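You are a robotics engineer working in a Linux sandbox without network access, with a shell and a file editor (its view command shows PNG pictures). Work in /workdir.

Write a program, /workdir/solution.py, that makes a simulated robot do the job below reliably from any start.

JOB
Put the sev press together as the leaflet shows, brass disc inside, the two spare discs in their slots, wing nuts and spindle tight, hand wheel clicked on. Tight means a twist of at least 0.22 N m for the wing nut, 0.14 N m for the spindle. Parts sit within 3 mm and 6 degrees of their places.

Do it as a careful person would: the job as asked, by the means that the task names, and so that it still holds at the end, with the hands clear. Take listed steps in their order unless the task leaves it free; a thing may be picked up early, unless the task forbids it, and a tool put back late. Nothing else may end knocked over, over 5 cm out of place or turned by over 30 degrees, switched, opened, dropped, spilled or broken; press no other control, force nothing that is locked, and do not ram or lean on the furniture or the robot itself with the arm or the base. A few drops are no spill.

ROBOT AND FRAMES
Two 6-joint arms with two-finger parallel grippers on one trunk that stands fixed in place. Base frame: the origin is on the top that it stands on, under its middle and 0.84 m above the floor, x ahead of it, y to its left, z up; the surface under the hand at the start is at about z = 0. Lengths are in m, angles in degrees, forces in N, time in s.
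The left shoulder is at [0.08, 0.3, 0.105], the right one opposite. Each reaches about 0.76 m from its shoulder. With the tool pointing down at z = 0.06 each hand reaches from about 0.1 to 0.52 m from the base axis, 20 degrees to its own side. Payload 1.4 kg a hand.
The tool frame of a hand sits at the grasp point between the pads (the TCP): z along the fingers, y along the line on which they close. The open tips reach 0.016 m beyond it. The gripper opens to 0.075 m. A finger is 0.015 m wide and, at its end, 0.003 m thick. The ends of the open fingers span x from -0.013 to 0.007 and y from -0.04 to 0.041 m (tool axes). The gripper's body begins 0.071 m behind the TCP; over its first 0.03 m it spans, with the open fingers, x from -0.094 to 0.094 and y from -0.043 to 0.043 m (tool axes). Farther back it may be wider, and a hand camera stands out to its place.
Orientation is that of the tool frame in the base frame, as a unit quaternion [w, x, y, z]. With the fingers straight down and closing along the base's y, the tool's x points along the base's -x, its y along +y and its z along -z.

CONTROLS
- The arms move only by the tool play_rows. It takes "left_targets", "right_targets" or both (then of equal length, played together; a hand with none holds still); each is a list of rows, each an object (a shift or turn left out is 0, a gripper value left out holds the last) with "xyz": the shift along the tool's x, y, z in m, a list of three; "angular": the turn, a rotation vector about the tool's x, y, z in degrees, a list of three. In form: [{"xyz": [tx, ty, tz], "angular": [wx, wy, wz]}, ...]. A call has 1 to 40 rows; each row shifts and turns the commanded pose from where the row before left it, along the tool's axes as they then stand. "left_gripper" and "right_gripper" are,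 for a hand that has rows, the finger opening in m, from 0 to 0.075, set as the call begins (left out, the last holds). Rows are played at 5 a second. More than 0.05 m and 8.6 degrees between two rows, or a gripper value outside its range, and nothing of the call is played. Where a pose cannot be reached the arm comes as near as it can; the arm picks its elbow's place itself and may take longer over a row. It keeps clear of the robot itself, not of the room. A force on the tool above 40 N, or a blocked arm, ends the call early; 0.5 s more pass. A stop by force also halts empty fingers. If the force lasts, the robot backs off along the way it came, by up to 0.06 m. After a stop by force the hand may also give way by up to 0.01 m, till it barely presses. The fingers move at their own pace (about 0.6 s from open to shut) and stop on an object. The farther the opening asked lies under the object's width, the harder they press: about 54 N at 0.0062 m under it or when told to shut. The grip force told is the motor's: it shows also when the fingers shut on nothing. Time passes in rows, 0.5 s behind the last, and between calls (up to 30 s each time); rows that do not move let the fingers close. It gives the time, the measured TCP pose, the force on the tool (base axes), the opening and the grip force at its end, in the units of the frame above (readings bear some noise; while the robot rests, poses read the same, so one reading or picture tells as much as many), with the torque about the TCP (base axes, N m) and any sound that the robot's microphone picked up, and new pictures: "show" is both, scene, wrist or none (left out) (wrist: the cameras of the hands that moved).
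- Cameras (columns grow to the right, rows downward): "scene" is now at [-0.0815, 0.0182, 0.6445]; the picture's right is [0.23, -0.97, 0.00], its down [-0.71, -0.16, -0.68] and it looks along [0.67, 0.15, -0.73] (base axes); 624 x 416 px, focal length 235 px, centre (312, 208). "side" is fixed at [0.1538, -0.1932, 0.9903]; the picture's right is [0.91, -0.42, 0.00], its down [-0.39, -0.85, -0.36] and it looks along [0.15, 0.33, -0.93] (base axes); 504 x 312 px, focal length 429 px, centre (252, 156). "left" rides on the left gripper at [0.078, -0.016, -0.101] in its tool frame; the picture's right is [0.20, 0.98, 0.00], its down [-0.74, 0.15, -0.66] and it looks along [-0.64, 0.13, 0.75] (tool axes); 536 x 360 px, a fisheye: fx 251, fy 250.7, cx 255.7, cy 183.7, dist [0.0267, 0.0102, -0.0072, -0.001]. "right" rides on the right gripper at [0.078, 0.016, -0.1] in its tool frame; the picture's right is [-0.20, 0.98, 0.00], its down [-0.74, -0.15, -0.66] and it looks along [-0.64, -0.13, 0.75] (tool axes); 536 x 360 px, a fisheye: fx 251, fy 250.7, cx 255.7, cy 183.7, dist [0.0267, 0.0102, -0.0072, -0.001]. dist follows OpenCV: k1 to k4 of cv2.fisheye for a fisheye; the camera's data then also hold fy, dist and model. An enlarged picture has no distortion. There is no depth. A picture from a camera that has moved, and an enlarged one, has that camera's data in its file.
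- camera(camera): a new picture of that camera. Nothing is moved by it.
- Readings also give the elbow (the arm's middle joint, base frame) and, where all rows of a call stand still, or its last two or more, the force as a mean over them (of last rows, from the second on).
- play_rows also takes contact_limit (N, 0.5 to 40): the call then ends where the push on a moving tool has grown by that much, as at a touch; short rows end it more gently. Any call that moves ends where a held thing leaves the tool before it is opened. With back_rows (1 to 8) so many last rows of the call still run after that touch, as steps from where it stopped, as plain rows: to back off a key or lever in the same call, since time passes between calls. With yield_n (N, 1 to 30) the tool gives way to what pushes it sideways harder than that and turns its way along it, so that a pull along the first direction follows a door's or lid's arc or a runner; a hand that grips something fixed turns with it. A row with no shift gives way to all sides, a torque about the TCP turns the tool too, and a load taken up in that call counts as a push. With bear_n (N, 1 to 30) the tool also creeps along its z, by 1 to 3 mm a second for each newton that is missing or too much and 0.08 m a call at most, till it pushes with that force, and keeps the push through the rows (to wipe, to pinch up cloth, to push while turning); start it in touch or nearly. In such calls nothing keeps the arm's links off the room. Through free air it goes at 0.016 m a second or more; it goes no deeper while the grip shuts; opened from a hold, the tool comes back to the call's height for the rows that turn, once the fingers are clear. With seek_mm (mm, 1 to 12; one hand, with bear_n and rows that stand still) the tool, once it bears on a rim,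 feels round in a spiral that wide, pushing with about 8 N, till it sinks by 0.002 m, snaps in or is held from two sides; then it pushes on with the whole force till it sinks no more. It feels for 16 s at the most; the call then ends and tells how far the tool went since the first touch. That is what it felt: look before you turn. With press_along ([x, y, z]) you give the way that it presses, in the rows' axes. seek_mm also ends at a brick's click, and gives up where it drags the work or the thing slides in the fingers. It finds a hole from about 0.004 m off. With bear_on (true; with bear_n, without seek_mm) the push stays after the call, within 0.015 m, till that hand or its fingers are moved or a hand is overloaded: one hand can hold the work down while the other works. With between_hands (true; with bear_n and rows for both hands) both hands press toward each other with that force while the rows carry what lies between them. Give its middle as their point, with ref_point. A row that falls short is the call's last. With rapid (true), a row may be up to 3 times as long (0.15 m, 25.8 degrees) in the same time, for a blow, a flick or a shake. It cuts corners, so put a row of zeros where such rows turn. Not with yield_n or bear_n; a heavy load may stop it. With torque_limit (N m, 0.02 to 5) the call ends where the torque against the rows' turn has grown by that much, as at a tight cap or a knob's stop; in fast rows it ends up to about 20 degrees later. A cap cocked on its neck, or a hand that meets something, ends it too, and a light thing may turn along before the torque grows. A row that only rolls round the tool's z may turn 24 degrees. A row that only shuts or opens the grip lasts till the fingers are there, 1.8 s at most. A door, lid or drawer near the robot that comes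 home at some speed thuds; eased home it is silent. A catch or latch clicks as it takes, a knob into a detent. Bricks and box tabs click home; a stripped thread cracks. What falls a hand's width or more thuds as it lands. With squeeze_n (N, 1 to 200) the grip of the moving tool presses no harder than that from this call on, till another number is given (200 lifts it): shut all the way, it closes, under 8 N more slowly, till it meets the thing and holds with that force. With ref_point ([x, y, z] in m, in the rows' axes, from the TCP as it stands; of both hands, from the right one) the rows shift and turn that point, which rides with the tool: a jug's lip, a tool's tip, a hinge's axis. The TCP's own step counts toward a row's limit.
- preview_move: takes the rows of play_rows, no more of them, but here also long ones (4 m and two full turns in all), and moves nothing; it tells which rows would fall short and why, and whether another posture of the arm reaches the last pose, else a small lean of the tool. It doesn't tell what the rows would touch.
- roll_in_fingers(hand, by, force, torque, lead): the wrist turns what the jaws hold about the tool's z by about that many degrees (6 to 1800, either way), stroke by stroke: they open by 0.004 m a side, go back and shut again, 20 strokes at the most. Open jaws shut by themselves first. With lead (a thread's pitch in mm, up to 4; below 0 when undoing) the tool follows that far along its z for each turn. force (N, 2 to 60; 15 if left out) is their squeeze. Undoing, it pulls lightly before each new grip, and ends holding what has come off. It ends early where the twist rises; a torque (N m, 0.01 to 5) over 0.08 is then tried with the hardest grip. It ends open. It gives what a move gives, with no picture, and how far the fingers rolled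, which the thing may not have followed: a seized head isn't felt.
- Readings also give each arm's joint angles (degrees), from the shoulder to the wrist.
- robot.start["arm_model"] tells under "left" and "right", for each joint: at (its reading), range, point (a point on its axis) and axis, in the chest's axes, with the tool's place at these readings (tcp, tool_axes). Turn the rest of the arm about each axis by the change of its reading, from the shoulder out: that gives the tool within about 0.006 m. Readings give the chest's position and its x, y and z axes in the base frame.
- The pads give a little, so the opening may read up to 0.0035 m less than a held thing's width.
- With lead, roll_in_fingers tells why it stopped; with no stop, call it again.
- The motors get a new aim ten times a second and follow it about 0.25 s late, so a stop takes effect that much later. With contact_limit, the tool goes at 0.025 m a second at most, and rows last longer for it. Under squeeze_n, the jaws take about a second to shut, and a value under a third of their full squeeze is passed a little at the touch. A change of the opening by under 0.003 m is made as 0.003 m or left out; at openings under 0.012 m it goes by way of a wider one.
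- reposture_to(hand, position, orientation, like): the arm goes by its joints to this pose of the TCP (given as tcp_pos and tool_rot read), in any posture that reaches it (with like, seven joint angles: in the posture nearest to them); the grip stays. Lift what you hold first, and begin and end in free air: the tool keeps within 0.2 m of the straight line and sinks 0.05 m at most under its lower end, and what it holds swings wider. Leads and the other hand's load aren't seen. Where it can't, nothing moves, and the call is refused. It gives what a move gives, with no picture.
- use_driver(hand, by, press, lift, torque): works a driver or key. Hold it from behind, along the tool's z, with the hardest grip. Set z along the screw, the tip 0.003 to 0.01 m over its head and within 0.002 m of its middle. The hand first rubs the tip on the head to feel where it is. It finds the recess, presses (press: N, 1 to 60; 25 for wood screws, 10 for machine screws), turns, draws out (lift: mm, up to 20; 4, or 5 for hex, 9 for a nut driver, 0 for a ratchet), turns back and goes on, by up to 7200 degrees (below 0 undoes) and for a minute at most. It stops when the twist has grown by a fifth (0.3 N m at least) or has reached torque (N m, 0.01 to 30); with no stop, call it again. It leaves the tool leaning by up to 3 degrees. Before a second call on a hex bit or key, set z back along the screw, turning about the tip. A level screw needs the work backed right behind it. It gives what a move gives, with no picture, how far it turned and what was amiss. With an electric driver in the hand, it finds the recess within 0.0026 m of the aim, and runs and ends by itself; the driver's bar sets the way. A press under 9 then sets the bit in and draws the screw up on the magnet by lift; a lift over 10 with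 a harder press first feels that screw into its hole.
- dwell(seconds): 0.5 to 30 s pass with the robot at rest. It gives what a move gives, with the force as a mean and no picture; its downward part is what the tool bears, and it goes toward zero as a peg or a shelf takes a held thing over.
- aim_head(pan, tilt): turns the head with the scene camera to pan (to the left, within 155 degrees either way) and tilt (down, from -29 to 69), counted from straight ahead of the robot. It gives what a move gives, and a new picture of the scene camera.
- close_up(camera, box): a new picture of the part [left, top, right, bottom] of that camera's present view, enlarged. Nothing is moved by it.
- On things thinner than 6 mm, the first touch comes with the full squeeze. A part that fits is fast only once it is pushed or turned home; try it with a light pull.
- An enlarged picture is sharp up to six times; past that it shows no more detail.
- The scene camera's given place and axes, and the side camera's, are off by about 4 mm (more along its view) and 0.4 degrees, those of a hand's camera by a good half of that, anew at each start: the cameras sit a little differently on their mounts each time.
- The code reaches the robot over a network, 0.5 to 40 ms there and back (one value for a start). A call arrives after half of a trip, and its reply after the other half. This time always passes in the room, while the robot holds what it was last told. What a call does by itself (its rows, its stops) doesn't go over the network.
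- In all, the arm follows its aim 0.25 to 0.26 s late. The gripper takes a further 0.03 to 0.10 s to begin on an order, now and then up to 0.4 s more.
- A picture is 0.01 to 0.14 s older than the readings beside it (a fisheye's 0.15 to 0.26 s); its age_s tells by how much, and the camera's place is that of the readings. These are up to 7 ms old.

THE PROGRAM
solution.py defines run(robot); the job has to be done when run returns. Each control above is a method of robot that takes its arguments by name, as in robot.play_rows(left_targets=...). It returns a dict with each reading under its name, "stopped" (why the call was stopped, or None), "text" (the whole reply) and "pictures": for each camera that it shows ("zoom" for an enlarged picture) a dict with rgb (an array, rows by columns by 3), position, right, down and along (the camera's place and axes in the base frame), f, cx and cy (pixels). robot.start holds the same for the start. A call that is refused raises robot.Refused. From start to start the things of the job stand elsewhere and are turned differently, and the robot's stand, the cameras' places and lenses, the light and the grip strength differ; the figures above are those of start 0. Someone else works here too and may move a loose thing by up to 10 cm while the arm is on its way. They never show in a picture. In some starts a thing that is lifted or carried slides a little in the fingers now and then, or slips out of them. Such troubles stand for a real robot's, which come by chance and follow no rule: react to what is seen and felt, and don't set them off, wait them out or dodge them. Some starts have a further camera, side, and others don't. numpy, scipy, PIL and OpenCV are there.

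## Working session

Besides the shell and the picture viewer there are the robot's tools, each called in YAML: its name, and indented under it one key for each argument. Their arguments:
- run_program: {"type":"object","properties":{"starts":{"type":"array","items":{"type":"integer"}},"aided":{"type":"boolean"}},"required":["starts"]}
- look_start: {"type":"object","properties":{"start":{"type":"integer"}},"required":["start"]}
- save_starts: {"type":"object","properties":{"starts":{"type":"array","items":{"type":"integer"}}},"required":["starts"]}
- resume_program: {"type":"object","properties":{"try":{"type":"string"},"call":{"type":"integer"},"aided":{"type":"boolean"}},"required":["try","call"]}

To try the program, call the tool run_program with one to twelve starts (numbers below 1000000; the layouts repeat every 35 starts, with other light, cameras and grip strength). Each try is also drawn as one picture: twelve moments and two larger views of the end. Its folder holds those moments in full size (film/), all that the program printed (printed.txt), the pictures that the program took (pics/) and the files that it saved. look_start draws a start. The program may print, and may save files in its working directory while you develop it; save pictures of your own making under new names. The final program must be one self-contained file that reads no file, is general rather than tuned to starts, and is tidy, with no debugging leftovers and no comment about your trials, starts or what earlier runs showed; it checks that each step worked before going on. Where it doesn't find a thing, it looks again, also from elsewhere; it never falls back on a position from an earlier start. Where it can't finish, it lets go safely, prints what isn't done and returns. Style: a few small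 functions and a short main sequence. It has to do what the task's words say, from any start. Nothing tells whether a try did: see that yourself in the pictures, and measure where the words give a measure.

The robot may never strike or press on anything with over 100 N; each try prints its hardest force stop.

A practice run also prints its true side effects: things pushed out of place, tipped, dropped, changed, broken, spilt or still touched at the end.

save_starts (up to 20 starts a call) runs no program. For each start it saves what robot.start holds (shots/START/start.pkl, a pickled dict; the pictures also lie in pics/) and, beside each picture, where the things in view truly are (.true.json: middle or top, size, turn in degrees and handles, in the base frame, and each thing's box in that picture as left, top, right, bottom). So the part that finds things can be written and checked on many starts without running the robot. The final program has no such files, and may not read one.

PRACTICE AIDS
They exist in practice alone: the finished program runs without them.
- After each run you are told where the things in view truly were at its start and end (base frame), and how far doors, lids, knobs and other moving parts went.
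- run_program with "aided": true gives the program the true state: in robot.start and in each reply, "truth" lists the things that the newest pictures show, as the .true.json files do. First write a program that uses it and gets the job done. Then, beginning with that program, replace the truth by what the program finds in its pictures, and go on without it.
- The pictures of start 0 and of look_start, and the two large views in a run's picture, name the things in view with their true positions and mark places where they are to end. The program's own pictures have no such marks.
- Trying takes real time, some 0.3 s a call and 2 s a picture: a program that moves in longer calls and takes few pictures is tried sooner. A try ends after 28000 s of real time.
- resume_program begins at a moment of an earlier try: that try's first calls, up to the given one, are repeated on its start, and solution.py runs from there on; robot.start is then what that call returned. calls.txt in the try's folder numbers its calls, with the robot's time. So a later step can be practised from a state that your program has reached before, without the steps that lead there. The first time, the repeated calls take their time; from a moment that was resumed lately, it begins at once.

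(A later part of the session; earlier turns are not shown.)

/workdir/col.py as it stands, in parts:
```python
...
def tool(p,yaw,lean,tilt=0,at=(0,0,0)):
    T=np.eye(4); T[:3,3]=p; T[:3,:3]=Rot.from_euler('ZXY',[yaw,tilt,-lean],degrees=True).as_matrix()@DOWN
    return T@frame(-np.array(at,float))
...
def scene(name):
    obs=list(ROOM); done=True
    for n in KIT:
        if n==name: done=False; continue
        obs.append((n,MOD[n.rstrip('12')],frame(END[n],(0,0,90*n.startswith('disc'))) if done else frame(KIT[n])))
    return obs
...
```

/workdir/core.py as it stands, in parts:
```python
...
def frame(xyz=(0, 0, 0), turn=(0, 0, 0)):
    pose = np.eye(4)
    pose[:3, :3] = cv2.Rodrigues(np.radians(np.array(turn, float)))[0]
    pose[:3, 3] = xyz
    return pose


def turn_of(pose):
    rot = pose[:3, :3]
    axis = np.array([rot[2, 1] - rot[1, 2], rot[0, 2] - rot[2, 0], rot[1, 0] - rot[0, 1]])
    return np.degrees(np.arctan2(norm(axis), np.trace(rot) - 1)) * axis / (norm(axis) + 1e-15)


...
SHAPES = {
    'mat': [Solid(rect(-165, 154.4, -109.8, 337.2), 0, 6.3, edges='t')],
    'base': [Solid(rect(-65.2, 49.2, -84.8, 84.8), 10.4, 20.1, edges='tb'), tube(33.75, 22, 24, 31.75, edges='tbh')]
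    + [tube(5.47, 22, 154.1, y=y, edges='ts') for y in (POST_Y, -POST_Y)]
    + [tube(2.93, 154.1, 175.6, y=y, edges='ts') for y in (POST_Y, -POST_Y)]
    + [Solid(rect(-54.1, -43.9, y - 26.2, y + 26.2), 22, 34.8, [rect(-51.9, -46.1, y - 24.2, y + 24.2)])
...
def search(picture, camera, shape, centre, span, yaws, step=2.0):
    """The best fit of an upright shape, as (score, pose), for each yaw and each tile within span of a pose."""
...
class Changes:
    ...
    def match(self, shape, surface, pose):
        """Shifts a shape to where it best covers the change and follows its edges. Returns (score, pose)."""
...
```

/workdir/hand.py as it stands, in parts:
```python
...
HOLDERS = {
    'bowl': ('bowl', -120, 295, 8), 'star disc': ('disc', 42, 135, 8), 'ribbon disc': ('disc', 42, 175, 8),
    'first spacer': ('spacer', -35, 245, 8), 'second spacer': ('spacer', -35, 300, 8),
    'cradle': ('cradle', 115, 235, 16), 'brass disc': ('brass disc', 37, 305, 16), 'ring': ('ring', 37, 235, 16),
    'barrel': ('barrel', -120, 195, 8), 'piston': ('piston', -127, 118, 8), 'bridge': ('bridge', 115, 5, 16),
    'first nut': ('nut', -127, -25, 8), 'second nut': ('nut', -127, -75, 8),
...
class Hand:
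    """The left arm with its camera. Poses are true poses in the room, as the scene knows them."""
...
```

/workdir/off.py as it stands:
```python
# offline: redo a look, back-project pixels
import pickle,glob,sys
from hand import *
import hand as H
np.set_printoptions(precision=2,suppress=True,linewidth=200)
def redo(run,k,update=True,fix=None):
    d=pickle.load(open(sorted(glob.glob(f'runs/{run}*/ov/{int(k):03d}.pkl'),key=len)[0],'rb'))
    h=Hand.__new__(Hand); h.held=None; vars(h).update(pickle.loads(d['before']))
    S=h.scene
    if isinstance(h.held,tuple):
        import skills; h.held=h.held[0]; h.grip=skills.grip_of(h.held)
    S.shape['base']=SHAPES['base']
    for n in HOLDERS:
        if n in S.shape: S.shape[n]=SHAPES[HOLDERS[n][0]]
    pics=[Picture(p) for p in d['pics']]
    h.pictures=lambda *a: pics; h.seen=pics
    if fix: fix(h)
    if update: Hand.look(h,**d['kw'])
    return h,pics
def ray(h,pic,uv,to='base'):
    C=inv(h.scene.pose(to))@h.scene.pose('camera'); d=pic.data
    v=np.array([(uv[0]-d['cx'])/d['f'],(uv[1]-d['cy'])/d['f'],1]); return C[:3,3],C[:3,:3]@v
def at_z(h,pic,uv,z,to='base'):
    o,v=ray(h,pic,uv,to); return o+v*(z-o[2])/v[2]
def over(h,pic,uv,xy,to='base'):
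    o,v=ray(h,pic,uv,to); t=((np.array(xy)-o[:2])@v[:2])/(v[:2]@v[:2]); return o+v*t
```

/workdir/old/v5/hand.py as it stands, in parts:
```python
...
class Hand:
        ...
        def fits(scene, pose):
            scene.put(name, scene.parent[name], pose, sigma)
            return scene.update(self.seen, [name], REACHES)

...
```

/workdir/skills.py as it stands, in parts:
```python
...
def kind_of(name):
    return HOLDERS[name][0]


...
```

```bash
cd /workdir; ls runs/038_start33 | head -40; sed -n 64,72p runs/038_start33/trace.txt | cut -c1-200; grep -h "DONE.*disc #" runs/038_*/trace.txt | grep -v brass
```

```text
calls.txt
ck_barrel.pkl
ck_bowl.pkl
ck_brass disc.pkl
ck_bridge.pkl
ck_cradle.pkl
ck_first nut.pkl
ck_first spacer.pkl
ck_piston.pkl
ck_rel_piston.pkl
ck_ribbon disc.pkl
ck_ring.pkl
ck_second nut.pkl
ck_second spacer.pkl
ck_spindle.pkl
ck_star disc.pkl
ck_wheel.pkl
film
film.png
looks.txt
ov
pics
printed.txt
solution.py
trace.txt
#83 t70 approach n1 star disc [-49.8 32.5 36.8 1.4 -1.2 -90.0] miss [-0.8 0.4 0.2] w2.3/31 F[-0.1 0.8 -0.4] Tz-0.01   
#84 t71 approach n1 star disc [-49.8 32.5 36.8 1.4 -1.2 -90.0] miss [-0.8 0.4 0.0] w2.3/32 F[-0.2 1.0 -0.5] Tz-0.02   
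#85 t71 approach n1 star disc [-48.1 32.2 36.6 1.4 -1.2 -90.0] miss [0.9 0.2 -0.2] w2.3/31 F[-1.2 1.0 0.0] Tz0.02   
#86 t72 approach n1 star disc [-48.6 31.8 36.8 1.4 -1.2 -90.0] miss [0.3 -0.2 0.2] w2.3/31 F[-0.2 0.3 -0.6] Tz0.01   
#87 t74 press_in n6 star disc [-48.1 31.3 26.9 1.4 -1.3 -90.1] miss [0.5 -0.5 2.1] w2.3/32 F[0.1 -0.1 -0.3] Tz0.01   
#88 t75 insert n1 star disc [-48.4 31.6 22.0 1.6 -1.4 -90.1] miss [0.7 -0.5 3.0] w2.3/31 F[1.1 -0.1 1.3] Tz0.03   
#89 t76 release n1 star disc [-49.0 32.8 22.3 1.7 -1.0 -90.1] miss [-0.5 0.9 0.2] w2.3/32 F[0.1 1.3 -1.8] Tz-0.01   
#90 t77 release n0 tool [-50.2 32.8 70.4 126.8 126.3 2.7] miss  w11.3/0 F[-0.3 0.2 -1.2] Tz0.0   
#91 t78 release n4 tool [-49.7 32.4 94.4 127.2 126.2 3.4] miss [1.3 -0.1 -1.0] w11.3/0 F[1.0 0.1 -1.9] Tz-0.06   
DONE star disc #84 t71 [-49.8 32.9 22.1 -1.8 0.4 -89.4] 0.69
DONE ribbon disc #120 t101 [-49.3 -31.1 22.2 -1.2 0.1 -89.1] 0.70
DONE star disc #91 t76 [-49.5 33.1 22.0 -2.0 0.2 -89.0] 0.77
DONE ribbon disc #132 t110 [-48.8 -33.0 22.1 0.6 0.8 -89.6] 0.90
DONE star disc #82 t72 [-49.9 32.8 22.2 -1.4 0.3 -89.3] 0.66
DONE ribbon disc #120 t104 [-49.8 -31.2 22.2 -1.4 0.0 -89.9] 0.68
DONE star disc #94 t79 [-49.0 32.8 22.2 -1.1 -0.0 -89.5] 0.77
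DONE ribbon disc #129 t109 [-49.2 -30.9 21.9 -0.1 -1.7 -90.1] 0.36
DONE star disc #123 t110 [-49.1 33.1 22.5 -0.9 -0.6 -90.2] 0.80
DONE ribbon disc #158 t139 [-49.7 -31.0 21.9 -0.3 -1.5 -90.1] 0.36
DONE star disc #93 t78 [-49.2 33.2 22.0 -1.4 -0.4 -89.6] 0.82
DONE ribbon disc #135 t114 [-49.1 -33.2 22.3 0.9 1.0 -89.4] 0.90
DONE star disc #103 t87 [-49.6 32.6 22.2 -1.5 0.5 -89.7] 0.64
DONE ribbon disc #142 t119 [-48.7 -31.6 22.5 -0.5 -0.0 -90.1] 0.76
DONE star disc #84 t73 [-49.8 32.9 22.2 -2.0 0.5 -89.7] 0.70
DONE ribbon disc #121 t105 [-48.8 -30.9 22.2 -0.8 -0.7 -89.8] 0.89
DONE star disc #85 t73 [-49.4 31.9 22.4 -0.9 0.9 -89.9] 0.70
DONE ribbon disc #121 t103 [-48.9 -32.3 22.3 -0.3 0.4 -90.0] 0.73
DONE star disc #85 t72 [-49.1 33.1 22.0 0.3 -2.3 -89.9] 0.38
DONE ribbon disc #125 t105 [-48.8 -32.1 22.3 -0.0 0.1 -90.0] 0.89
```

```bash
cd /workdir; sed -n '/===== bridge/,/===== first nut/p' runs/038_start31/trace.txt | grep -v approach | cut -c1-190; grep -h " insert n" runs/038_*/trace.txt | awk '/miss/' | grep -v "approach" | python -c "
import sys,re,collections,numpy as np
D=collections.defaultdict(list)
for l in sys.stdin:
    m=re.search(r'insert n\d+ (.*?) \[(.*?)\] miss \[(.*?)\]',l); D[m[1]].append(float(m[2].split()[2]))
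for k,v in D.items(): print(k,sorted(v)[:12])
"
```

```text
===== bridge 401 real 766
#402 t352 travel n8 tool [-98.5 140.1 180.8 29.2 166.9 -3.0] miss [0.8 -0.3 0.8] w19.0/0 F[-0.2 -1.1 0.7] Tz0.03   
   look 76 view_from bridge fit 0.69 base 0.56 at [115.3 4.7 15.9 0.1 -0.2 -0.1] 
#404 t357 travel n17 tool [113.2 9.8 86.3 80.2 134.0 -18.9] miss [0.1 1.6 -1.1] w41.8/0 F[0.4 -0.9 0.3] Tz0.01   
   look 77 grasp bridge fit 0.81 base 0.69 at [115.1 4.6 15.9 0.1 -0.2 -0.1] 
#407 t359 grasp n3 tool [112.6 7.3 56.3 80.5 133.0 -19.0] miss [-0.4 -0.8 1.9] w41.8/0 F[0.0 -0.3 0.4] Tz0.01   
   look 78 grasp bridge fit 0.83 base 0.59 at [115.1 4.7 15.9 0.1 -0.3 -0.1] 
#415 t365 grasp n0 tool [113.6 7.8 41.9 81.0 133.1 -19.2] miss  w25.5/29 F[-0.7 0.2 0.6] Tz0.0   
   look 79 grasp bridge fit 0.83 base 0.59 at [114.9 4.7 15.9 0.2 -0.4 0.2] inhand [0.1 0.0 -1.2 -0.5 -0.2 -0.5]
#418 t367 bring n4 bridge [109.7 5.0 51.8 0.3 0.9 0.1] miss [-4.5 0.5 -9.1] w25.5/29 F[0.6 -0.6 -3.2] Tz0.01   
#419 t369 travel n8 bridge [-0.3 2.1 190.0 -0.1 -0.1 0.0] miss [-0.3 2.1 2.0] w25.2/28 F[0.6 0.3 -1.1] Tz0.04   
   look 80 bring bridge fit 0.35 base 0.68 at [-0.5 2.1 189.3 -0.3 -0.4 0.5] inhand [0.4 0.1 -0.8 -0.6 -0.6 -0.7]
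#427 t374 insert n1 bridge [0.3 -0.2 184.9 -0.0 -0.2 -0.1] miss [0.2 -0.2 0.4] w25.2/27 F[0.4 0.5 0.5] Tz-0.01   
   look 81 insert bridge fit 0.36 base 0.65 at [0.5 0.2 185.0 0.1 -0.1 -0.0] inhand [0.4 0.1 -0.7 -0.7 -0.5 -0.7]
#434 t378 press_in n6 bridge [-0.2 -1.0 176.7 -0.6 -1.6 -0.3] miss [-1.0 -1.2 11.1] w25.2/29 F[-0.4 1.3 5.7] Tz-0.04   
#435 t383 press_in n19 bridge [2.7 -2.8 176.8 -1.0 -2.0 -0.2] miss [1.6 -2.9 11.2] w25.2/28 F[0.7 -0.2 4.6] Tz0.04   
#436 t384 insert n4 bridge [-0.8 -0.7 185.3 -0.2 -0.3 0.1] miss [-1.0 -0.6 0.8] w25.2/28 F[-2.5 0.6 -4.4] Tz0.01   
   look 82 insert bridge fit 0.36 base 0.69 at [-1.7 -1.5 184.7 -0.3 -0.4 0.4] inhand [0.4 0.1 -0.7 -0.7 -0.8 -1.0]
#443 t389 press_in n7 bridge [0.6 0.2 176.1 -0.7 -1.5 0.2] miss [-0.0 0.2 10.3] w25.2/28 F[-0.9 0.5 4.6] Tz-0.03   
#444 t394 press_in n19 bridge [2.6 -0.6 176.3 -1.1 -1.7 0.1] miss [1.9 -0.5 10.4] w25.2/28 F[-0.4 -0.3 3.2] Tz-0.06   
#445 t395 insert n4 bridge [-0.8 1.4 184.3 -0.3 -0.2 0.3] miss [-0.8 1.6 -0.2] w25.2/28 F[-1.6 0.4 -1.7] Tz0.02   
   look 83 insert bridge fit 0.35 base 0.64 at [-0.4 1.0 184.3 -1.1 -0.5 0.7] inhand [0.3 0.1 -0.7 -0.8 -1.6 -1.3]
#452 t400 press_in n6 bridge [1.3 -1.6 176.6 -0.3 -1.3 0.1] miss [0.8 -0.7 10.1] w25.2/27 F[1.3 0.7 4.1] Tz-0.05   
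#453 t405 press_in n18 bridge [2.6 -1.7 176.7 -0.5 -1.4 0.1] miss [2.0 -0.8 10.1] w24.8/26 F[0.4 0.2 2.8] Tz0.0   
#454 t406 insert n4 bridge [1.1 -0.4 184.9 -0.1 -0.3 0.0] miss [1.0 -0.4 0.4] w24.8/27 F[0.7 -0.3 -0.7] Tz0.01   
   look 84 insert bridge fit 0.31 base 0.60 at [0.5 -0.3 184.8 -0.4 -0.2 0.1] inhand [0.4 0.1 -0.5 -0.6 -2.0 -1.7]
#463 t412 press_in n6 bridge [2.4 0.1 176.7 -0.5 -1.6 -0.0] miss [1.1 -0.7 9.8] w24.8/27 F[-0.3 -0.5 3.5] Tz-0.03   
#464 t417 press_in n19 bridge [2.7 -0.6 176.7 -0.7 -1.6 -0.2] miss [1.4 -1.3 9.7] w24.8/26 F[-0.6 0.9 3.3] Tz0.01   
#465 t418 insert n3 bridge [0.8 -0.8 184.9 -0.4 -0.3 -0.1] miss [0.7 -0.6 0.3] w24.8/26 F[-2.0 0.5 -3.0] Tz-0.01   
   look 85 insert bridge fit 0.31 base 0.59 at [1.2 -0.0 184.1 -0.2 0.0 0.2] inhand [0.4 0.1 -0.5 -0.4 -1.8 -1.9]
#476 t426 press_in n6 bridge [-0.2 -0.5 176.0 -0.4 -1.4 -0.1] miss [-0.3 0.0 9.2] w24.8/27 F[-0.4 0.1 4.3] Tz0.02   
#477 t430 press_in n18 bridge [1.0 -1.2 175.9 -0.7 -1.7 0.0] miss [0.7 -0.6 9.0] w24.8/27 F[0.0 0.4 4.0] Tz0.02   
#478 t431 insert n3 bridge [-0.3 -0.0 184.0 -0.1 0.0 0.0] miss [-0.3 0.0 -0.6] w24.8/27 F[-0.6 -0.5 -3.0] Tz0.03   
   look 86 insert bridge fit 0.32 base 0.57 at [-1.2 -0.9 184.0 0.4 0.1 -0.2] inhand [0.3 0.1 -0.5 -0.5 -1.3 -1.7]
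#489 t439 press_in n7 bridge [1.7 0.1 176.4 -0.6 -1.2 0.3] miss [0.5 1.1 9.1] w24.8/26 F[-0.7 1.3 4.4] Tz0.02   
#490 t444 press_in n18 bridge [4.9 -1.0 171.8 -0.5 -1.1 0.6] miss [3.6 -0.2 4.5] w24.8/27 F[1.0 -0.3 -0.1] Tz0.02   
#491 t445 insert n2 bridge [5.8 -1.8 165.4 -1.3 -2.6 0.2] miss [4.6 -1.3 13.2] w24.8/27 F[0.3 -0.5 4.6] Tz0.05   
#492 t446 release n1 bridge [5.7 -1.4 166.2 -1.2 -2.5 0.2] miss [-0.1 0.3 0.8] w24.8/26 F[1.3 0.2 -1.4] Tz-0.04   
#493 t446 release n0 tool [5.4 1.4 195.1 81.2 129.8 -17.4] miss  w33.7/0 F[0.7 -0.8 1.5] Tz0.01   thud
#494 t448 release n4 tool [6.0 0.5 224.7 81.1 128.7 -17.5] miss [1.7 -0.3 4.7] w33.7/0 F[0.9 -0.6 0.9] Tz0.01   
   look 87 check_seat bridge fit 0.15 base 0.72 at [0.3 0.7 155.1 -0.0 -0.7 -1.8] 
#497 t451 travel n10 tool [-100.1 140.3 180.0 29.1 167.4 -2.8] miss [-0.4 0.3 0.0] w33.7/0 F[0.1 1.0 0.4] Tz0.01   
   look 88 view_from bridge fit 0.32 base 0.55 at [0.3 0.7 155.1 -0.1 -0.6 -1.8] 
   look 89 check_seat bridge fit 0.34 base 0.55 at [0.2 -0.4 155.3 0.2 1.5 -0.5] 
DONE bridge #500 t451 [0.2 -0.4 155.3 0.2 1.5 -0.5] 0.34
===== first nut 500 real 1139
bowl [21.5, 21.5, 21.6, 21.8, 21.9, 22.0, 22.2, 22.5, 22.5, 22.7, 32.1, 32.4]
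star disc [21.7, 21.9, 21.9, 21.9, 21.9, 22.0, 22.0, 22.4, 24.2, 26.7, 41.3, 41.5]
ribbon disc [21.8, 22.0, 22.0, 22.1, 22.2, 22.2, 22.3, 22.3, 22.7, 23.4, 40.6, 41.9]
first spacer [42.4, 42.6, 43.1, 43.4, 43.4, 43.6, 43.6, 44.2, 44.8, 45.0, 160.6, 161.9]
second spacer [40.7, 41.8, 41.8, 41.8, 42.5, 43.2, 43.4, 43.5, 43.5, 43.6, 161.4, 161.6]
cradle [71.6, 71.7, 71.8, 71.8, 71.9, 72.1, 72.1, 72.3, 72.6, 73.0, 159.9, 161.9]
barrel [84.4, 84.5, 84.6, 84.7, 84.8, 84.9, 85.0, 85.2, 85.3, 85.8, 97.6, 98.0]
piston [94.5, 94.8, 95.9, 96.1, 96.1, 96.3, 96.6, 96.7, 96.8, 97.0, 158.8, 159.2]
bridge [154.8, 154.9, 154.9, 155.0, 155.1, 155.1, 155.2, 155.5, 155.6, 165.4, 183.1, 183.3]
first nut [168.4, 168.5, 168.6, 168.6, 168.6, 168.7, 168.7, 168.8, 168.9, 169.1, 182.9, 183.4]
second nut [168.8, 168.9, 169.1, 169.2, 169.2, 169.2, 169.3, 169.3, 169.8, 169.9, 182.6, 183.1]
spindle [152.8, 153.6, 153.6, 153.7, 153.8, 153.8, 153.8, 153.9, 154.0, 154.2, 179.5, 179.7]
wheel [191.8, 191.9, 192.2, 192.3, 192.4, 192.4, 192.5, 192.6, 192.9, 197.8, 209.3, 210.6]
```

```bash
cd /workdir; for s in 31 32 33 37; do echo == $s; grep -E "(press_in|insert|release) n[0-9]+ (star|ribbon) disc|look .* (star|ribbon) disc.*inhand|check_seat (star|ribbon)" runs/038_start$s/trace.txt | cut -c1-170; done
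```

```text
== 31
   look 15 grasp star disc fit 0.85 base 0.66 at [42.2 134.6 8.3 0.4 -0.6 0.2] inhand [0.3 0.0 1.3 -0.0 -0.8 -0.2]
   look 16 bring star disc fit 0.94 base 0.72 at [-50.9 32.2 50.3 1.8 -1.8 -89.9] inhand [0.5 -0.0 1.1 0.1 -0.6 -0.2]
#77 t67 insert n1 star disc [-49.2 32.6 41.5 1.6 -1.2 -90.2] miss [-0.0 0.4 -1.5] w2.4/31 F[-2.5 1.0 -2.6] Tz0.06   
   look 17 insert star disc fit 0.93 base 0.72 at [-50.0 31.9 41.6 1.6 -1.3 -90.2] inhand [0.5 -0.1 0.8 0.1 -0.6 -0.2]
#88 t75 press_in n6 star disc [-48.8 32.0 26.5 1.6 -1.3 -90.4] miss [0.6 -0.1 2.3] w2.4/32 F[-0.6 -0.1 0.1] Tz-0.06   
#89 t76 insert n1 star disc [-48.6 32.4 21.9 1.7 -1.6 -89.9] miss [0.4 0.3 2.9] w2.4/31 F[-0.1 0.1 2.0] Tz-0.04   
#90 t76 release n1 star disc [-48.7 32.9 22.0 1.7 -1.6 -89.9] miss [-0.1 0.5 0.1] w2.4/32 F[-1.0 0.6 0.1] Tz0.0   
   look 18 check_seat star disc fit 0.77 base 0.73 at [-49.0 32.8 22.2 -1.1 -0.0 -89.5] 
   look 22 grasp ribbon disc fit 0.76 base 0.58 at [41.6 174.5 7.9 -1.1 0.1 -1.1] inhand [-0.9 -0.4 -1.6 1.0 -0.5 1.1]
   look 23 bring ribbon disc fit 0.79 base 0.71 at [-49.4 -31.6 50.0 1.5 -1.9 -89.9] inhand [-0.9 -0.3 -1.8 0.6 -0.7 1.0]
#116 t100 insert n1 ribbon disc [-48.3 -32.6 42.3 1.7 -1.6 -90.1] miss [0.6 -0.6 -0.7] w2.4/31 F[0.2 -1.3 -0.4] Tz0.0   
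   look 24 insert ribbon disc fit 0.70 base 0.73 at [-47.6 -32.3 42.6 2.0 -1.6 -90.0] inhand [-0.9 -0.4 -2.0 0.6 -0.7 1.0]
#123 t104 press_in n6 ribbon disc [-49.0 -31.9 27.2 2.0 -1.8 -90.0] miss [-0.1 0.0 1.6] w2.4/31 F[0.0 -0.5 0.0] Tz-0.01   
#124 t105 insert n1 ribbon disc [-48.7 -31.4 22.0 1.8 -1.9 -89.8] miss [0.0 0.6 3.0] w2.4/31 F[-0.6 -1.2 1.9] Tz0.0   
#125 t106 release n1 ribbon disc [-49.5 -32.4 22.1 2.0 -2.3 -89.9] miss [-1.1 -0.7 0.1] w2.4/31 F[-2.1 1.2 -0.7] Tz0.04   
   look 25 check_seat ribbon disc fit 0.36 base 0.71 at [-49.2 -30.9 21.9 -0.1 -1.7 -90.1] 
== 32
   look 22 grasp star disc fit 0.81 base 0.64 at [41.7 134.5 8.2 0.1 -0.0 0.2] inhand [-0.8 0.1 -1.0 -0.2 -0.5 0.0]
   look 23 bring star disc fit 0.94 base 0.70 at [-50.4 32.4 49.1 1.8 -1.5 -89.7] inhand [-0.7 -0.0 -1.2 0.1 -0.4 0.1]
#109 t100 insert n1 star disc [-48.8 31.8 43.5 1.8 -1.6 -89.9] miss [0.1 -0.3 0.5] w2.3/31 F[0.7 0.3 -0.4] Tz0.01   
   look 24 insert star disc fit 0.93 base 0.71 at [-49.1 31.8 43.7 1.9 -1.5 -90.0] inhand [-0.6 -0.1 -1.5 0.1 -0.3 0.1]
#117 t105 press_in n6 star disc [-48.9 31.7 25.1 1.8 -1.7 -90.0] miss [0.1 -0.2 0.4] w2.3/31 F[0.7 0.3 0.1] Tz0.0   
#118 t106 insert n1 star disc [-49.2 32.2 22.4 1.9 -1.9 -89.9] miss [-0.5 0.2 3.4] w2.3/31 F[1.2 0.0 2.9] Tz-0.01   
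#119 t107 release n1 star disc [-49.6 31.6 22.8 1.9 -1.9 -90.0] miss [-0.5 -0.6 0.4] w2.3/30 F[0.5 1.3 -1.2] Tz-0.01   
   look 25 check_seat star disc fit 0.80 base 0.66 at [-49.1 33.1 22.5 -0.9 -0.6 -90.2] 
   look 29 grasp ribbon disc fit 0.81 base 0.53 at [42.0 174.3 8.2 -0.9 -0.6 -0.4] inhand [-0.5 -0.3 0.2 0.8 -1.0 0.9]
   look 30 bring ribbon disc fit 0.91 base 0.69 at [-49.2 -31.1 50.1 2.3 -1.9 -88.9] inhand [-0.4 -0.1 -0.0 0.2 -0.9 0.1]
#145 t130 insert n1 ribbon disc [-48.3 -31.8 44.2 1.5 -1.6 -89.9] miss [0.8 0.2 1.2] w2.3/31 F[0.0 0.5 0.3] Tz0.0   
   look 31 insert ribbon disc fit 0.94 base 0.72 at [-48.8 -32.6 44.3 1.7 -1.5 -90.1] inhand [-0.3 -0.1 -0.2 0.2 -0.8 0.1]
#152 t134 press_in n6 ribbon disc [-49.2 -31.8 25.7 1.5 -1.4 -89.9] miss [0.2 0.3 -0.2] w2.3/31 F[0.3 -0.1 -0.1] Tz0.03   
#153 t135 insert n1 ribbon disc [-48.8 -32.3 22.2 1.7 -1.8 -89.9] miss [-0.0 -0.2 3.1] w2.3/31 F[0.3 0.2 4.5] Tz0.01   
#154 t136 release n1 ribbon disc [-49.0 -32.3 22.3 1.7 -1.8 -89.9] miss [-0.2 0.0 0.1] w2.3/30 F[0.6 -0.2 0.3] Tz0.0   
   look 32 check_seat ribbon disc fit 0.36 base 0.71 at [-49.7 -31.0 21.9 -0.3 -1.5 -90.1] 
== 33
   look 16 grasp star disc fit 0.82 base 0.59 at [41.9 135.4 7.9 0.4 -0.3 0.8] inhand [-0.7 0.3 0.6 -0.6 -0.3 -0.8]
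   look 17 bring star disc fit 0.94 base 0.72 at [-51.2 31.4 50.5 1.0 -1.4 -90.2] inhand [-0.6 0.0 0.4 0.1 -0.2 -0.3]
#77 t67 insert n1 star disc [-49.4 32.0 42.8 1.4 -1.6 -90.0] miss [-0.3 0.1 -0.2] w2.3/32 F[0.9 0.6 -0.3] Tz-0.02   
   look 18 insert star disc fit 0.93 base 0.75 at [-49.6 31.8 42.6 1.4 -1.4 -90.1] inhand [-0.5 -0.0 0.2 0.1 -0.2 -0.2]
#87 t74 press_in n6 star disc [-48.1 31.3 26.9 1.4 -1.3 -90.1] miss [0.5 -0.5 2.1] w2.3/32 F[0.1 -0.1 -0.3] Tz0.01   
#88 t75 insert n1 star disc [-48.4 31.6 22.0 1.6 -1.4 -90.1] miss [0.7 -0.5 3.0] w2.3/31 F[1.1 -0.1 1.3] Tz0.03   
#89 t76 release n1 star disc [-49.0 32.8 22.3 1.7 -1.0 -90.1] miss [-0.5 0.9 0.2] w2.3/32 F[0.1 1.3 -1.8] Tz-0.01   
   look 19 check_seat star disc fit 0.82 base 0.73 at [-49.2 33.2 22.0 -1.4 -0.4 -89.6] 
   look 23 grasp ribbon disc fit 0.83 base 0.60 at [41.5 174.4 8.3 -0.8 0.2 -0.5] inhand [-1.5 -0.3 -1.4 0.6 -0.1 0.9]
   look 24 bring ribbon disc fit 0.91 base 0.71 at [-49.3 -33.2 50.6 1.6 -2.5 -89.3] inhand [-1.4 -0.1 -1.6 0.1 -0.1 0.2]
#118 t102 insert n1 ribbon disc [-47.9 -32.0 44.1 1.8 -1.4 -89.7] miss [1.1 -0.1 1.1] w2.3/31 F[-1.1 1.3 -0.8] Tz0.03   
   look 25 insert ribbon disc fit 0.90 base 0.76 at [-47.9 -32.0 44.1 2.1 -1.4 -89.7] inhand [-1.3 -0.1 -1.8 0.1 0.0 0.1]
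#129 t110 press_in n7 ribbon disc [-48.5 -32.0 28.0 1.5 -1.7 -90.0] miss [0.2 0.3 3.4] w2.3/31 F[0.0 0.3 0.1] Tz0.03   
#130 t111 insert n1 ribbon disc [-49.2 -31.1 22.3 1.5 -1.6 -90.0] miss [-0.2 0.9 3.3] w2.3/31 F[-0.7 0.5 -1.0] Tz0.02   
#131 t112 release n1 ribbon disc [-49.1 -31.2 24.4 1.5 -1.6 -90.0] miss [0.1 -0.1 2.1] w2.3/32 F[2.7 -2.7 -0.2] Tz0.0   
   look 26 check_seat ribbon disc fit 0.90 base 0.76 at [-49.1 -33.2 22.3 0.9 1.0 -89.4] 
== 37
   look 15 grasp star disc fit 0.80 base 0.64 at [41.9 134.7 7.7 -0.7 -0.6 -0.6] inhand [-0.4 -0.3 -1.0 0.6 -0.5 0.9]
   look 16 bring star disc fit 0.70 base 0.65 at [-50.1 33.5 50.6 1.9 -1.7 -89.6] inhand [-0.1 -0.5 -1.1 1.0 -0.3 1.2]
#71 t62 insert n1 star disc [-49.6 32.1 43.4 1.8 -1.4 -90.2] miss [-0.6 -0.2 0.4] w2.4/29 F[-1.5 0.2 -1.0] Tz0.01   
   look 17 insert star disc fit 0.62 base 0.64 at [-49.8 31.7 44.0 2.1 -1.4 -90.1] inhand [-0.0 -0.5 -1.3 0.9 -0.0 1.2]
#79 t67 press_in n7 star disc [-49.5 32.2 25.2 2.2 -1.5 -90.2] miss [-0.5 -0.1 0.1] w2.4/28 F[-0.1 -0.3 -0.3] Tz0.02   
#80 t68 insert n1 star disc [-49.1 31.9 21.9 2.0 -2.0 -90.3] miss [-0.5 -0.2 2.9] w2.4/30 F[-1.3 0.2 2.7] Tz0.04   
#81 t69 release n1 star disc [-49.0 32.2 22.2 2.0 -2.0 -90.4] miss [0.1 0.3 0.3] w2.4/29 F[0.9 -1.5 1.4] Tz0.03   
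   look 18 check_seat star disc fit 0.38 base 0.62 at [-49.1 33.1 22.0 0.3 -2.3 -89.9] 
   look 22 grasp ribbon disc fit 0.81 base 0.60 at [41.8 174.6 7.9 -0.6 -0.4 -0.3] inhand [-0.6 -0.3 -0.4 0.6 -0.3 0.8]
   look 23 bring ribbon disc fit 0.85 base 0.71 at [-48.4 -32.0 49.8 2.9 -2.4 -88.6] inhand [-0.5 -0.1 -0.7 -0.0 -0.0 0.2]
#108 t93 insert n1 ribbon disc [-49.4 -31.9 41.9 1.2 -1.6 -90.0] miss [-0.3 0.3 -1.1] w2.4/29 F[1.3 0.4 0.5] Tz0.02   
   look 24 insert ribbon disc fit 0.93 base 0.73 at [-49.1 -31.4 42.5 2.0 -1.3 -90.3] inhand [-0.4 -0.1 -0.9 -0.0 0.1 0.1]
#119 t100 press_in n7 ribbon disc [-48.5 -32.5 26.5 1.8 -1.9 -89.8] miss [-0.6 -0.1 0.4] w2.4/29 F[-0.8 -0.3 -0.1] Tz0.0   
#120 t101 insert n1 ribbon disc [-48.7 -31.9 21.8 1.6 -1.9 -89.8] miss [0.1 0.3 2.8] w2.4/29 F[0.8 0.2 1.2] Tz0.01   
#121 t102 release n1 ribbon disc [-49.1 -32.5 22.5 1.7 -2.1 -89.9] miss [-0.5 -0.7 0.7] w2.4/29 F[1.6 -1.5 -0.1] Tz-0.01   
   look 25 check_seat ribbon disc fit 0.89 base 0.73 at [-48.8 -32.1 22.3 -0.0 0.1 -90.0] 
```

```bash
cd /workdir; cat t49.py
```

```text
# synthetic slides: perturb the state of real looks and see whether the tracker comes back
from off import *
import dbg,re,time,collections,skills; Hand.look=dbg._look
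L=collections.defaultdict(list)
for f in sorted(glob.glob('runs/038*/trace.txt')):
    for l in open(f):
        m=re.match(r'\s+look (\d+) bring (.*) fit ([\d.]+)',l)
        if m: L[skills.kind_of(m[2])].append((f.split('/')[1],m[1]))
R=np.random.default_rng(0)
for kind in sys.argv[1:]:
    out=[]; t=time.time()
    for run,k in L[kind][:10]:
        h,_=redo(run,k); n=h.held; true=h.scene.local[n]; f0=h.fits.get(n,0); ax=h.grip.axes
        if f0<.6: out.append(f'LOW{run[-2:]}:{f0:.2f}')
        mv=frame((R.uniform(-3,3),0,R.uniform(0,6)),(0,R.uniform(-10,10),R.uniform(-9,9)*(kind in('bridge','nut','wheel','spindle'))))
        def fix(h): h.scene.local[n]=h.scene.local[n]@ax@mv@inv(ax)
        h,_=redo(run,k,fix=fix); E=inv(true)@h.scene.local[n]; K=skills.SEATS[n].keys
        e=norm(apply(E,K)-K,axis=1).max() if kind in skills.LONG else norm((inv(skills.middle_of(kind))@E@skills.middle_of(kind))[:3,3])
        out.append(f"{e:.1f}/{np.degrees(np.arccos(min(1,(inv(skills.middle_of(kind))@E@skills.middle_of(kind))[2,2]))):.0f}({h.fits.get(n,0)*100:.0f}/{f0*100:.0f})")
    print(kind,f'{(time.time()-t)/10:.0f}s',*out,flush=True)
```

```bash
cd /workdir; cp skills.py old/skills_v6.py; cp hand.py old/hand_v6.py; cp core.py old/core_v6.py
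cat > t50.py <<'E'
# fits of held parts with the present tracker on recorded looks
from off import *
import dbg,re,time,collections,skills; Hand.look=dbg._look
L=collections.defaultdict(list)
for f in sorted(glob.glob('runs/038*/trace.txt')):
    seen=set()
    for l in open(f):
        m=re.match(r'\s+look (\d+) (insert|dip) (.*) fit ([\d.]+)',l)
        if m and m[3] not in seen: seen.add(m[3]); L[skills.kind_of(m[3])].append((f.split('/')[1],m[1],m[4]))
for kind in sys.argv[1:]:
    out=[]
    for run,k,f in L[kind][:12]:
        def fix(h):
            for n in HOLDERS: h.scene.shape[n]=SHAPES[HOLDERS[n][0]]
        h,_=redo(run,k,fix=fix); n=h.held; g=h.grip
        off=inv(g.tool@frame(g.spot))@inv(h.scene.local[n])@frame(g.spot)
        out.append(f"{run[-2:]}:{float(f)*100:.0f}>{h.fits.get(n,0)*100:.0f}({norm(off[:3,3]):.0f},{norm(turn_of(off)):.0f})")
    print(kind,*out,flush=True)
E
(OMP_NUM_THREADS=1 python t50.py wheel ring cradle spacer > tmp/a.txt 2>&1 & OMP_NUM_THREADS=1 python t50.py bridge spindle nut disc > tmp/b.txt 2>&1; wait); cat tmp/a.txt tmp/b.txt
```

```text
wheel 28:53>62(1,1) 29:57>63(2,0) 30:56>64(2,0) 32:57>62(1,0) 33:15>69(12,1) 34:48>54(0,0) 35:62>68(1,0) 36:56>62(2,1) 37:54>63(1,0)
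ring 28:90>90(4,2) 29:91>91(4,2) 30:91>91(4,2) 31:90>90(4,2) 32:89>89(4,1) 33:89>89(4,2) 34:87>87(5,1) 35:91>91(4,2) 36:88>88(4,2) 37:70>90(4,5)
cradle 28:76>76(1,1) 29:78>78(1,1) 30:77>77(1,0) 31:77>77(1,0) 32:76>76(1,0) 33:77>77(1,1) 34:71>71(1,1) 35:80>80(1,1) 36:76>76(1,1) 37:76>76(1,1)
spacer 28:74>74(0,1) 28:86>86(1,1) 29:77>77(1,0) 29:86>86(1,1) 30:79>79(4,2) 30:84>84(0,1) 31:80>80(1,0) 31:80>80(2,1) 32:74>74(1,1) 32:79>79(1,1) 33:72>72(0,1) 33:84>84(1,1)
bridge 28:81>81(2,1) 29:82>82(2,1) 30:83>83(1,1) 31:36>79(1,6) 32:79>79(1,0) 33:81>81(1,0) 34:77>77(1,0) 35:83>83(1,0) 36:80>80(2,0) 37:82>82(1,1)
spindle 28:72>72(1,2) 29:75>75(1,2) 30:74>74(1,1) 31:72>72(1,2) 32:74>74(1,2) 33:73>73(1,2) 34:72>72(1,1) 35:76>76(0,2) 36:74>74(0,2) 37:72>72(0,2)
nut 28:78>78(1,1) 28:78>78(2,1) 29:76>76(1,1) 29:78>78(2,1) 30:78>78(1,1) 30:79>79(1,1) 31:77>77(1,1) 31:80>80(1,0) 32:74>74(1,1) 32:79>79(1,1) 33:77>77(2,1) 33:78>78(2,1)
disc 28:91>91(2,0) 28:69>94(2,0) 29:70>70(2,3) 29:77>77(2,1) 30:90>90(1,0) 30:94>94(2,2) 31:93>93(1,1) 31:70>70(2,1) 32:93>93(2,0) 32:94>94(0,1) 33:93>93(1,0) 33:90>90(2,0)
```

```bash
cd /workdir; for s in 28 29 30 33 34 36; do echo $s; grep -h "click_on n" runs/038_start$s/trace.txt | sed -E 's/.*wheel \[([^]]*)\].*F(\[[^]]*\]) Tz[-0-9.]*(.*)/\1 \2 \3/' | cut -c1-100; done
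```

```text
28
1.3 -0.4 191.9 -0.5 -0.8 0.0 [1.1 0.2 0.9]    
0.6 0.1 190.9 -0.3 -0.3 0.1 [0.7 -0.3 7.8]    
0.8 1.1 190.2 -0.3 -0.3 0.1 [-1.1 -0.3 13.1]    
-1.1 1.0 188.3 0.2 0.3 -0.1 [-0.9 0.7 13.7]    snap
1.4 0.3 190.8 -0.5 -0.2 0.2 [0.5 -1.2 -1.0]    
29
-0.8 0.2 192.3 -0.1 -0.4 0.3 [-0.2 0.9 0.5]    
-1.6 0.3 190.4 0.2 -0.3 0.6 [-0.6 0.5 6.7]    
-2.0 0.6 189.8 0.1 -0.4 0.6 [0.2 0.8 10.7]    
-3.4 1.1 188.3 0.5 0.0 0.7 [-0.8 0.5 12.8]    
-3.6 1.3 187.0 0.4 0.3 0.7 [0.4 -0.3 16.7]    snap
-0.7 -0.6 190.9 -0.1 -0.2 0.8 [-0.6 1.4 -1.4]    
30
0.4 -0.5 192.5 -0.2 -0.5 -0.2 [-0.5 0.5 0.5]    
-0.5 -0.1 190.9 -0.1 -0.2 -0.2 [-0.5 0.4 6.6]    
-0.7 0.3 190.4 0.0 -0.1 -0.1 [0.4 0.8 10.3]    
-2.0 0.9 189.1 0.4 0.3 -0.0 [-0.4 0.2 14.5]    
-2.4 1.3 187.3 0.3 0.7 0.0 [-0.8 -0.2 16.5]    snap
-0.0 -0.7 191.3 -0.3 -0.2 -0.0 [-0.3 0.6 -1.3]    
33
3.0 -2.3 197.8 -1.1 -1.1 0.1 [-0.3 -0.4 1.7]    
1.8 -2.4 195.9 -1.0 -1.0 -0.1 [0.8 0.0 8.0]    
1.7 -1.1 193.4 -0.5 -0.6 0.2 [0.5 -0.3 11.6]    
1.5 -1.5 189.5 -0.3 -0.1 0.2 [2.4 -1.1 13.3]    
1.2 0.0 185.8 0.5 0.2 0.4 [1.6 -0.5 17.9]    
1.4 0.7 184.7 0.7 0.1 0.6 [1.9 -1.9 21.6]    
3.7 -2.9 197.5 -1.5 -1.2 0.8 [-4.0 2.1 3.3]  stopped in row 8 (left hand): the arm was blocked; the 
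2.4 -1.7 196.8 -1.0 1.0 0.5 [-1.9 2.5 2.1]  stopped in row 4 (left hand): the arm was blocked; the c
1.7 -2.5 194.7 -0.4 2.2 0.4 [1.7 -1.8 0.5]  stopped in row 4 (left hand): the arm was blocked; the c
-9.2 -3.1 204.0 -0.4 3.2 -1.6 [1.8 -0.6 1.7]  stopped in row 40 (left hand): the arm was blocked; th
-9.2 1.4 203.3 -1.0 0.2 -1.4 [-2.0 1.1 3.2]    
-12.8 8.1 203.2 2.6 2.8 -1.2 [-0.4 -0.2 -1.0]    
-0.8 -0.4 192.5 -0.8 -0.5 -0.1 [-0.5 -1.2 1.9]    
-1.8 0.3 191.3 -0.8 -0.5 -0.1 [1.0 -0.3 6.9]    
-1.3 1.3 191.0 -0.5 -0.4 -0.3 [-0.4 -0.3 11.1]    
-2.0 2.2 188.8 -0.2 -0.2 -0.2 [-0.4 0.5 13.7]    snap
-0.8 -0.0 191.0 -0.8 -0.5 -0.1 [0.0 0.2 -1.7]    
34
0.4 -0.0 192.2 -0.2 -0.4 -0.3 [0.4 -0.5 1.4]    
-0.1 1.2 191.0 -0.2 0.0 -0.1 [0.3 0.0 5.7]    
-0.4 1.7 190.0 -0.2 0.3 -0.1 [-1.1 0.0 11.3]    
-1.8 2.2 188.6 -0.1 0.4 0.1 [0.4 -0.7 14.5]    
-1.8 2.4 187.2 0.1 0.8 0.1 [-0.5 0.1 17.3]    snap
0.8 0.8 191.2 -0.5 -0.2 -0.3 [0.4 -1.2 -0.9]    
36
0.6 -0.0 192.8 -0.3 -0.4 -0.3 [0.4 -0.6 1.6]    
-0.4 0.4 191.5 -0.4 -0.2 -0.5 [0.0 1.0 7.7]    
-0.7 0.5 191.0 -0.4 -0.1 -0.5 [0.9 -0.7 12.2]    
-1.4 1.1 189.4 -0.3 0.3 -0.6 [0.3 -0.3 14.6]    snap
0.3 -0.3 191.4 -0.7 -0.4 -0.7 [-0.1 -0.8 -1.6]    
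```

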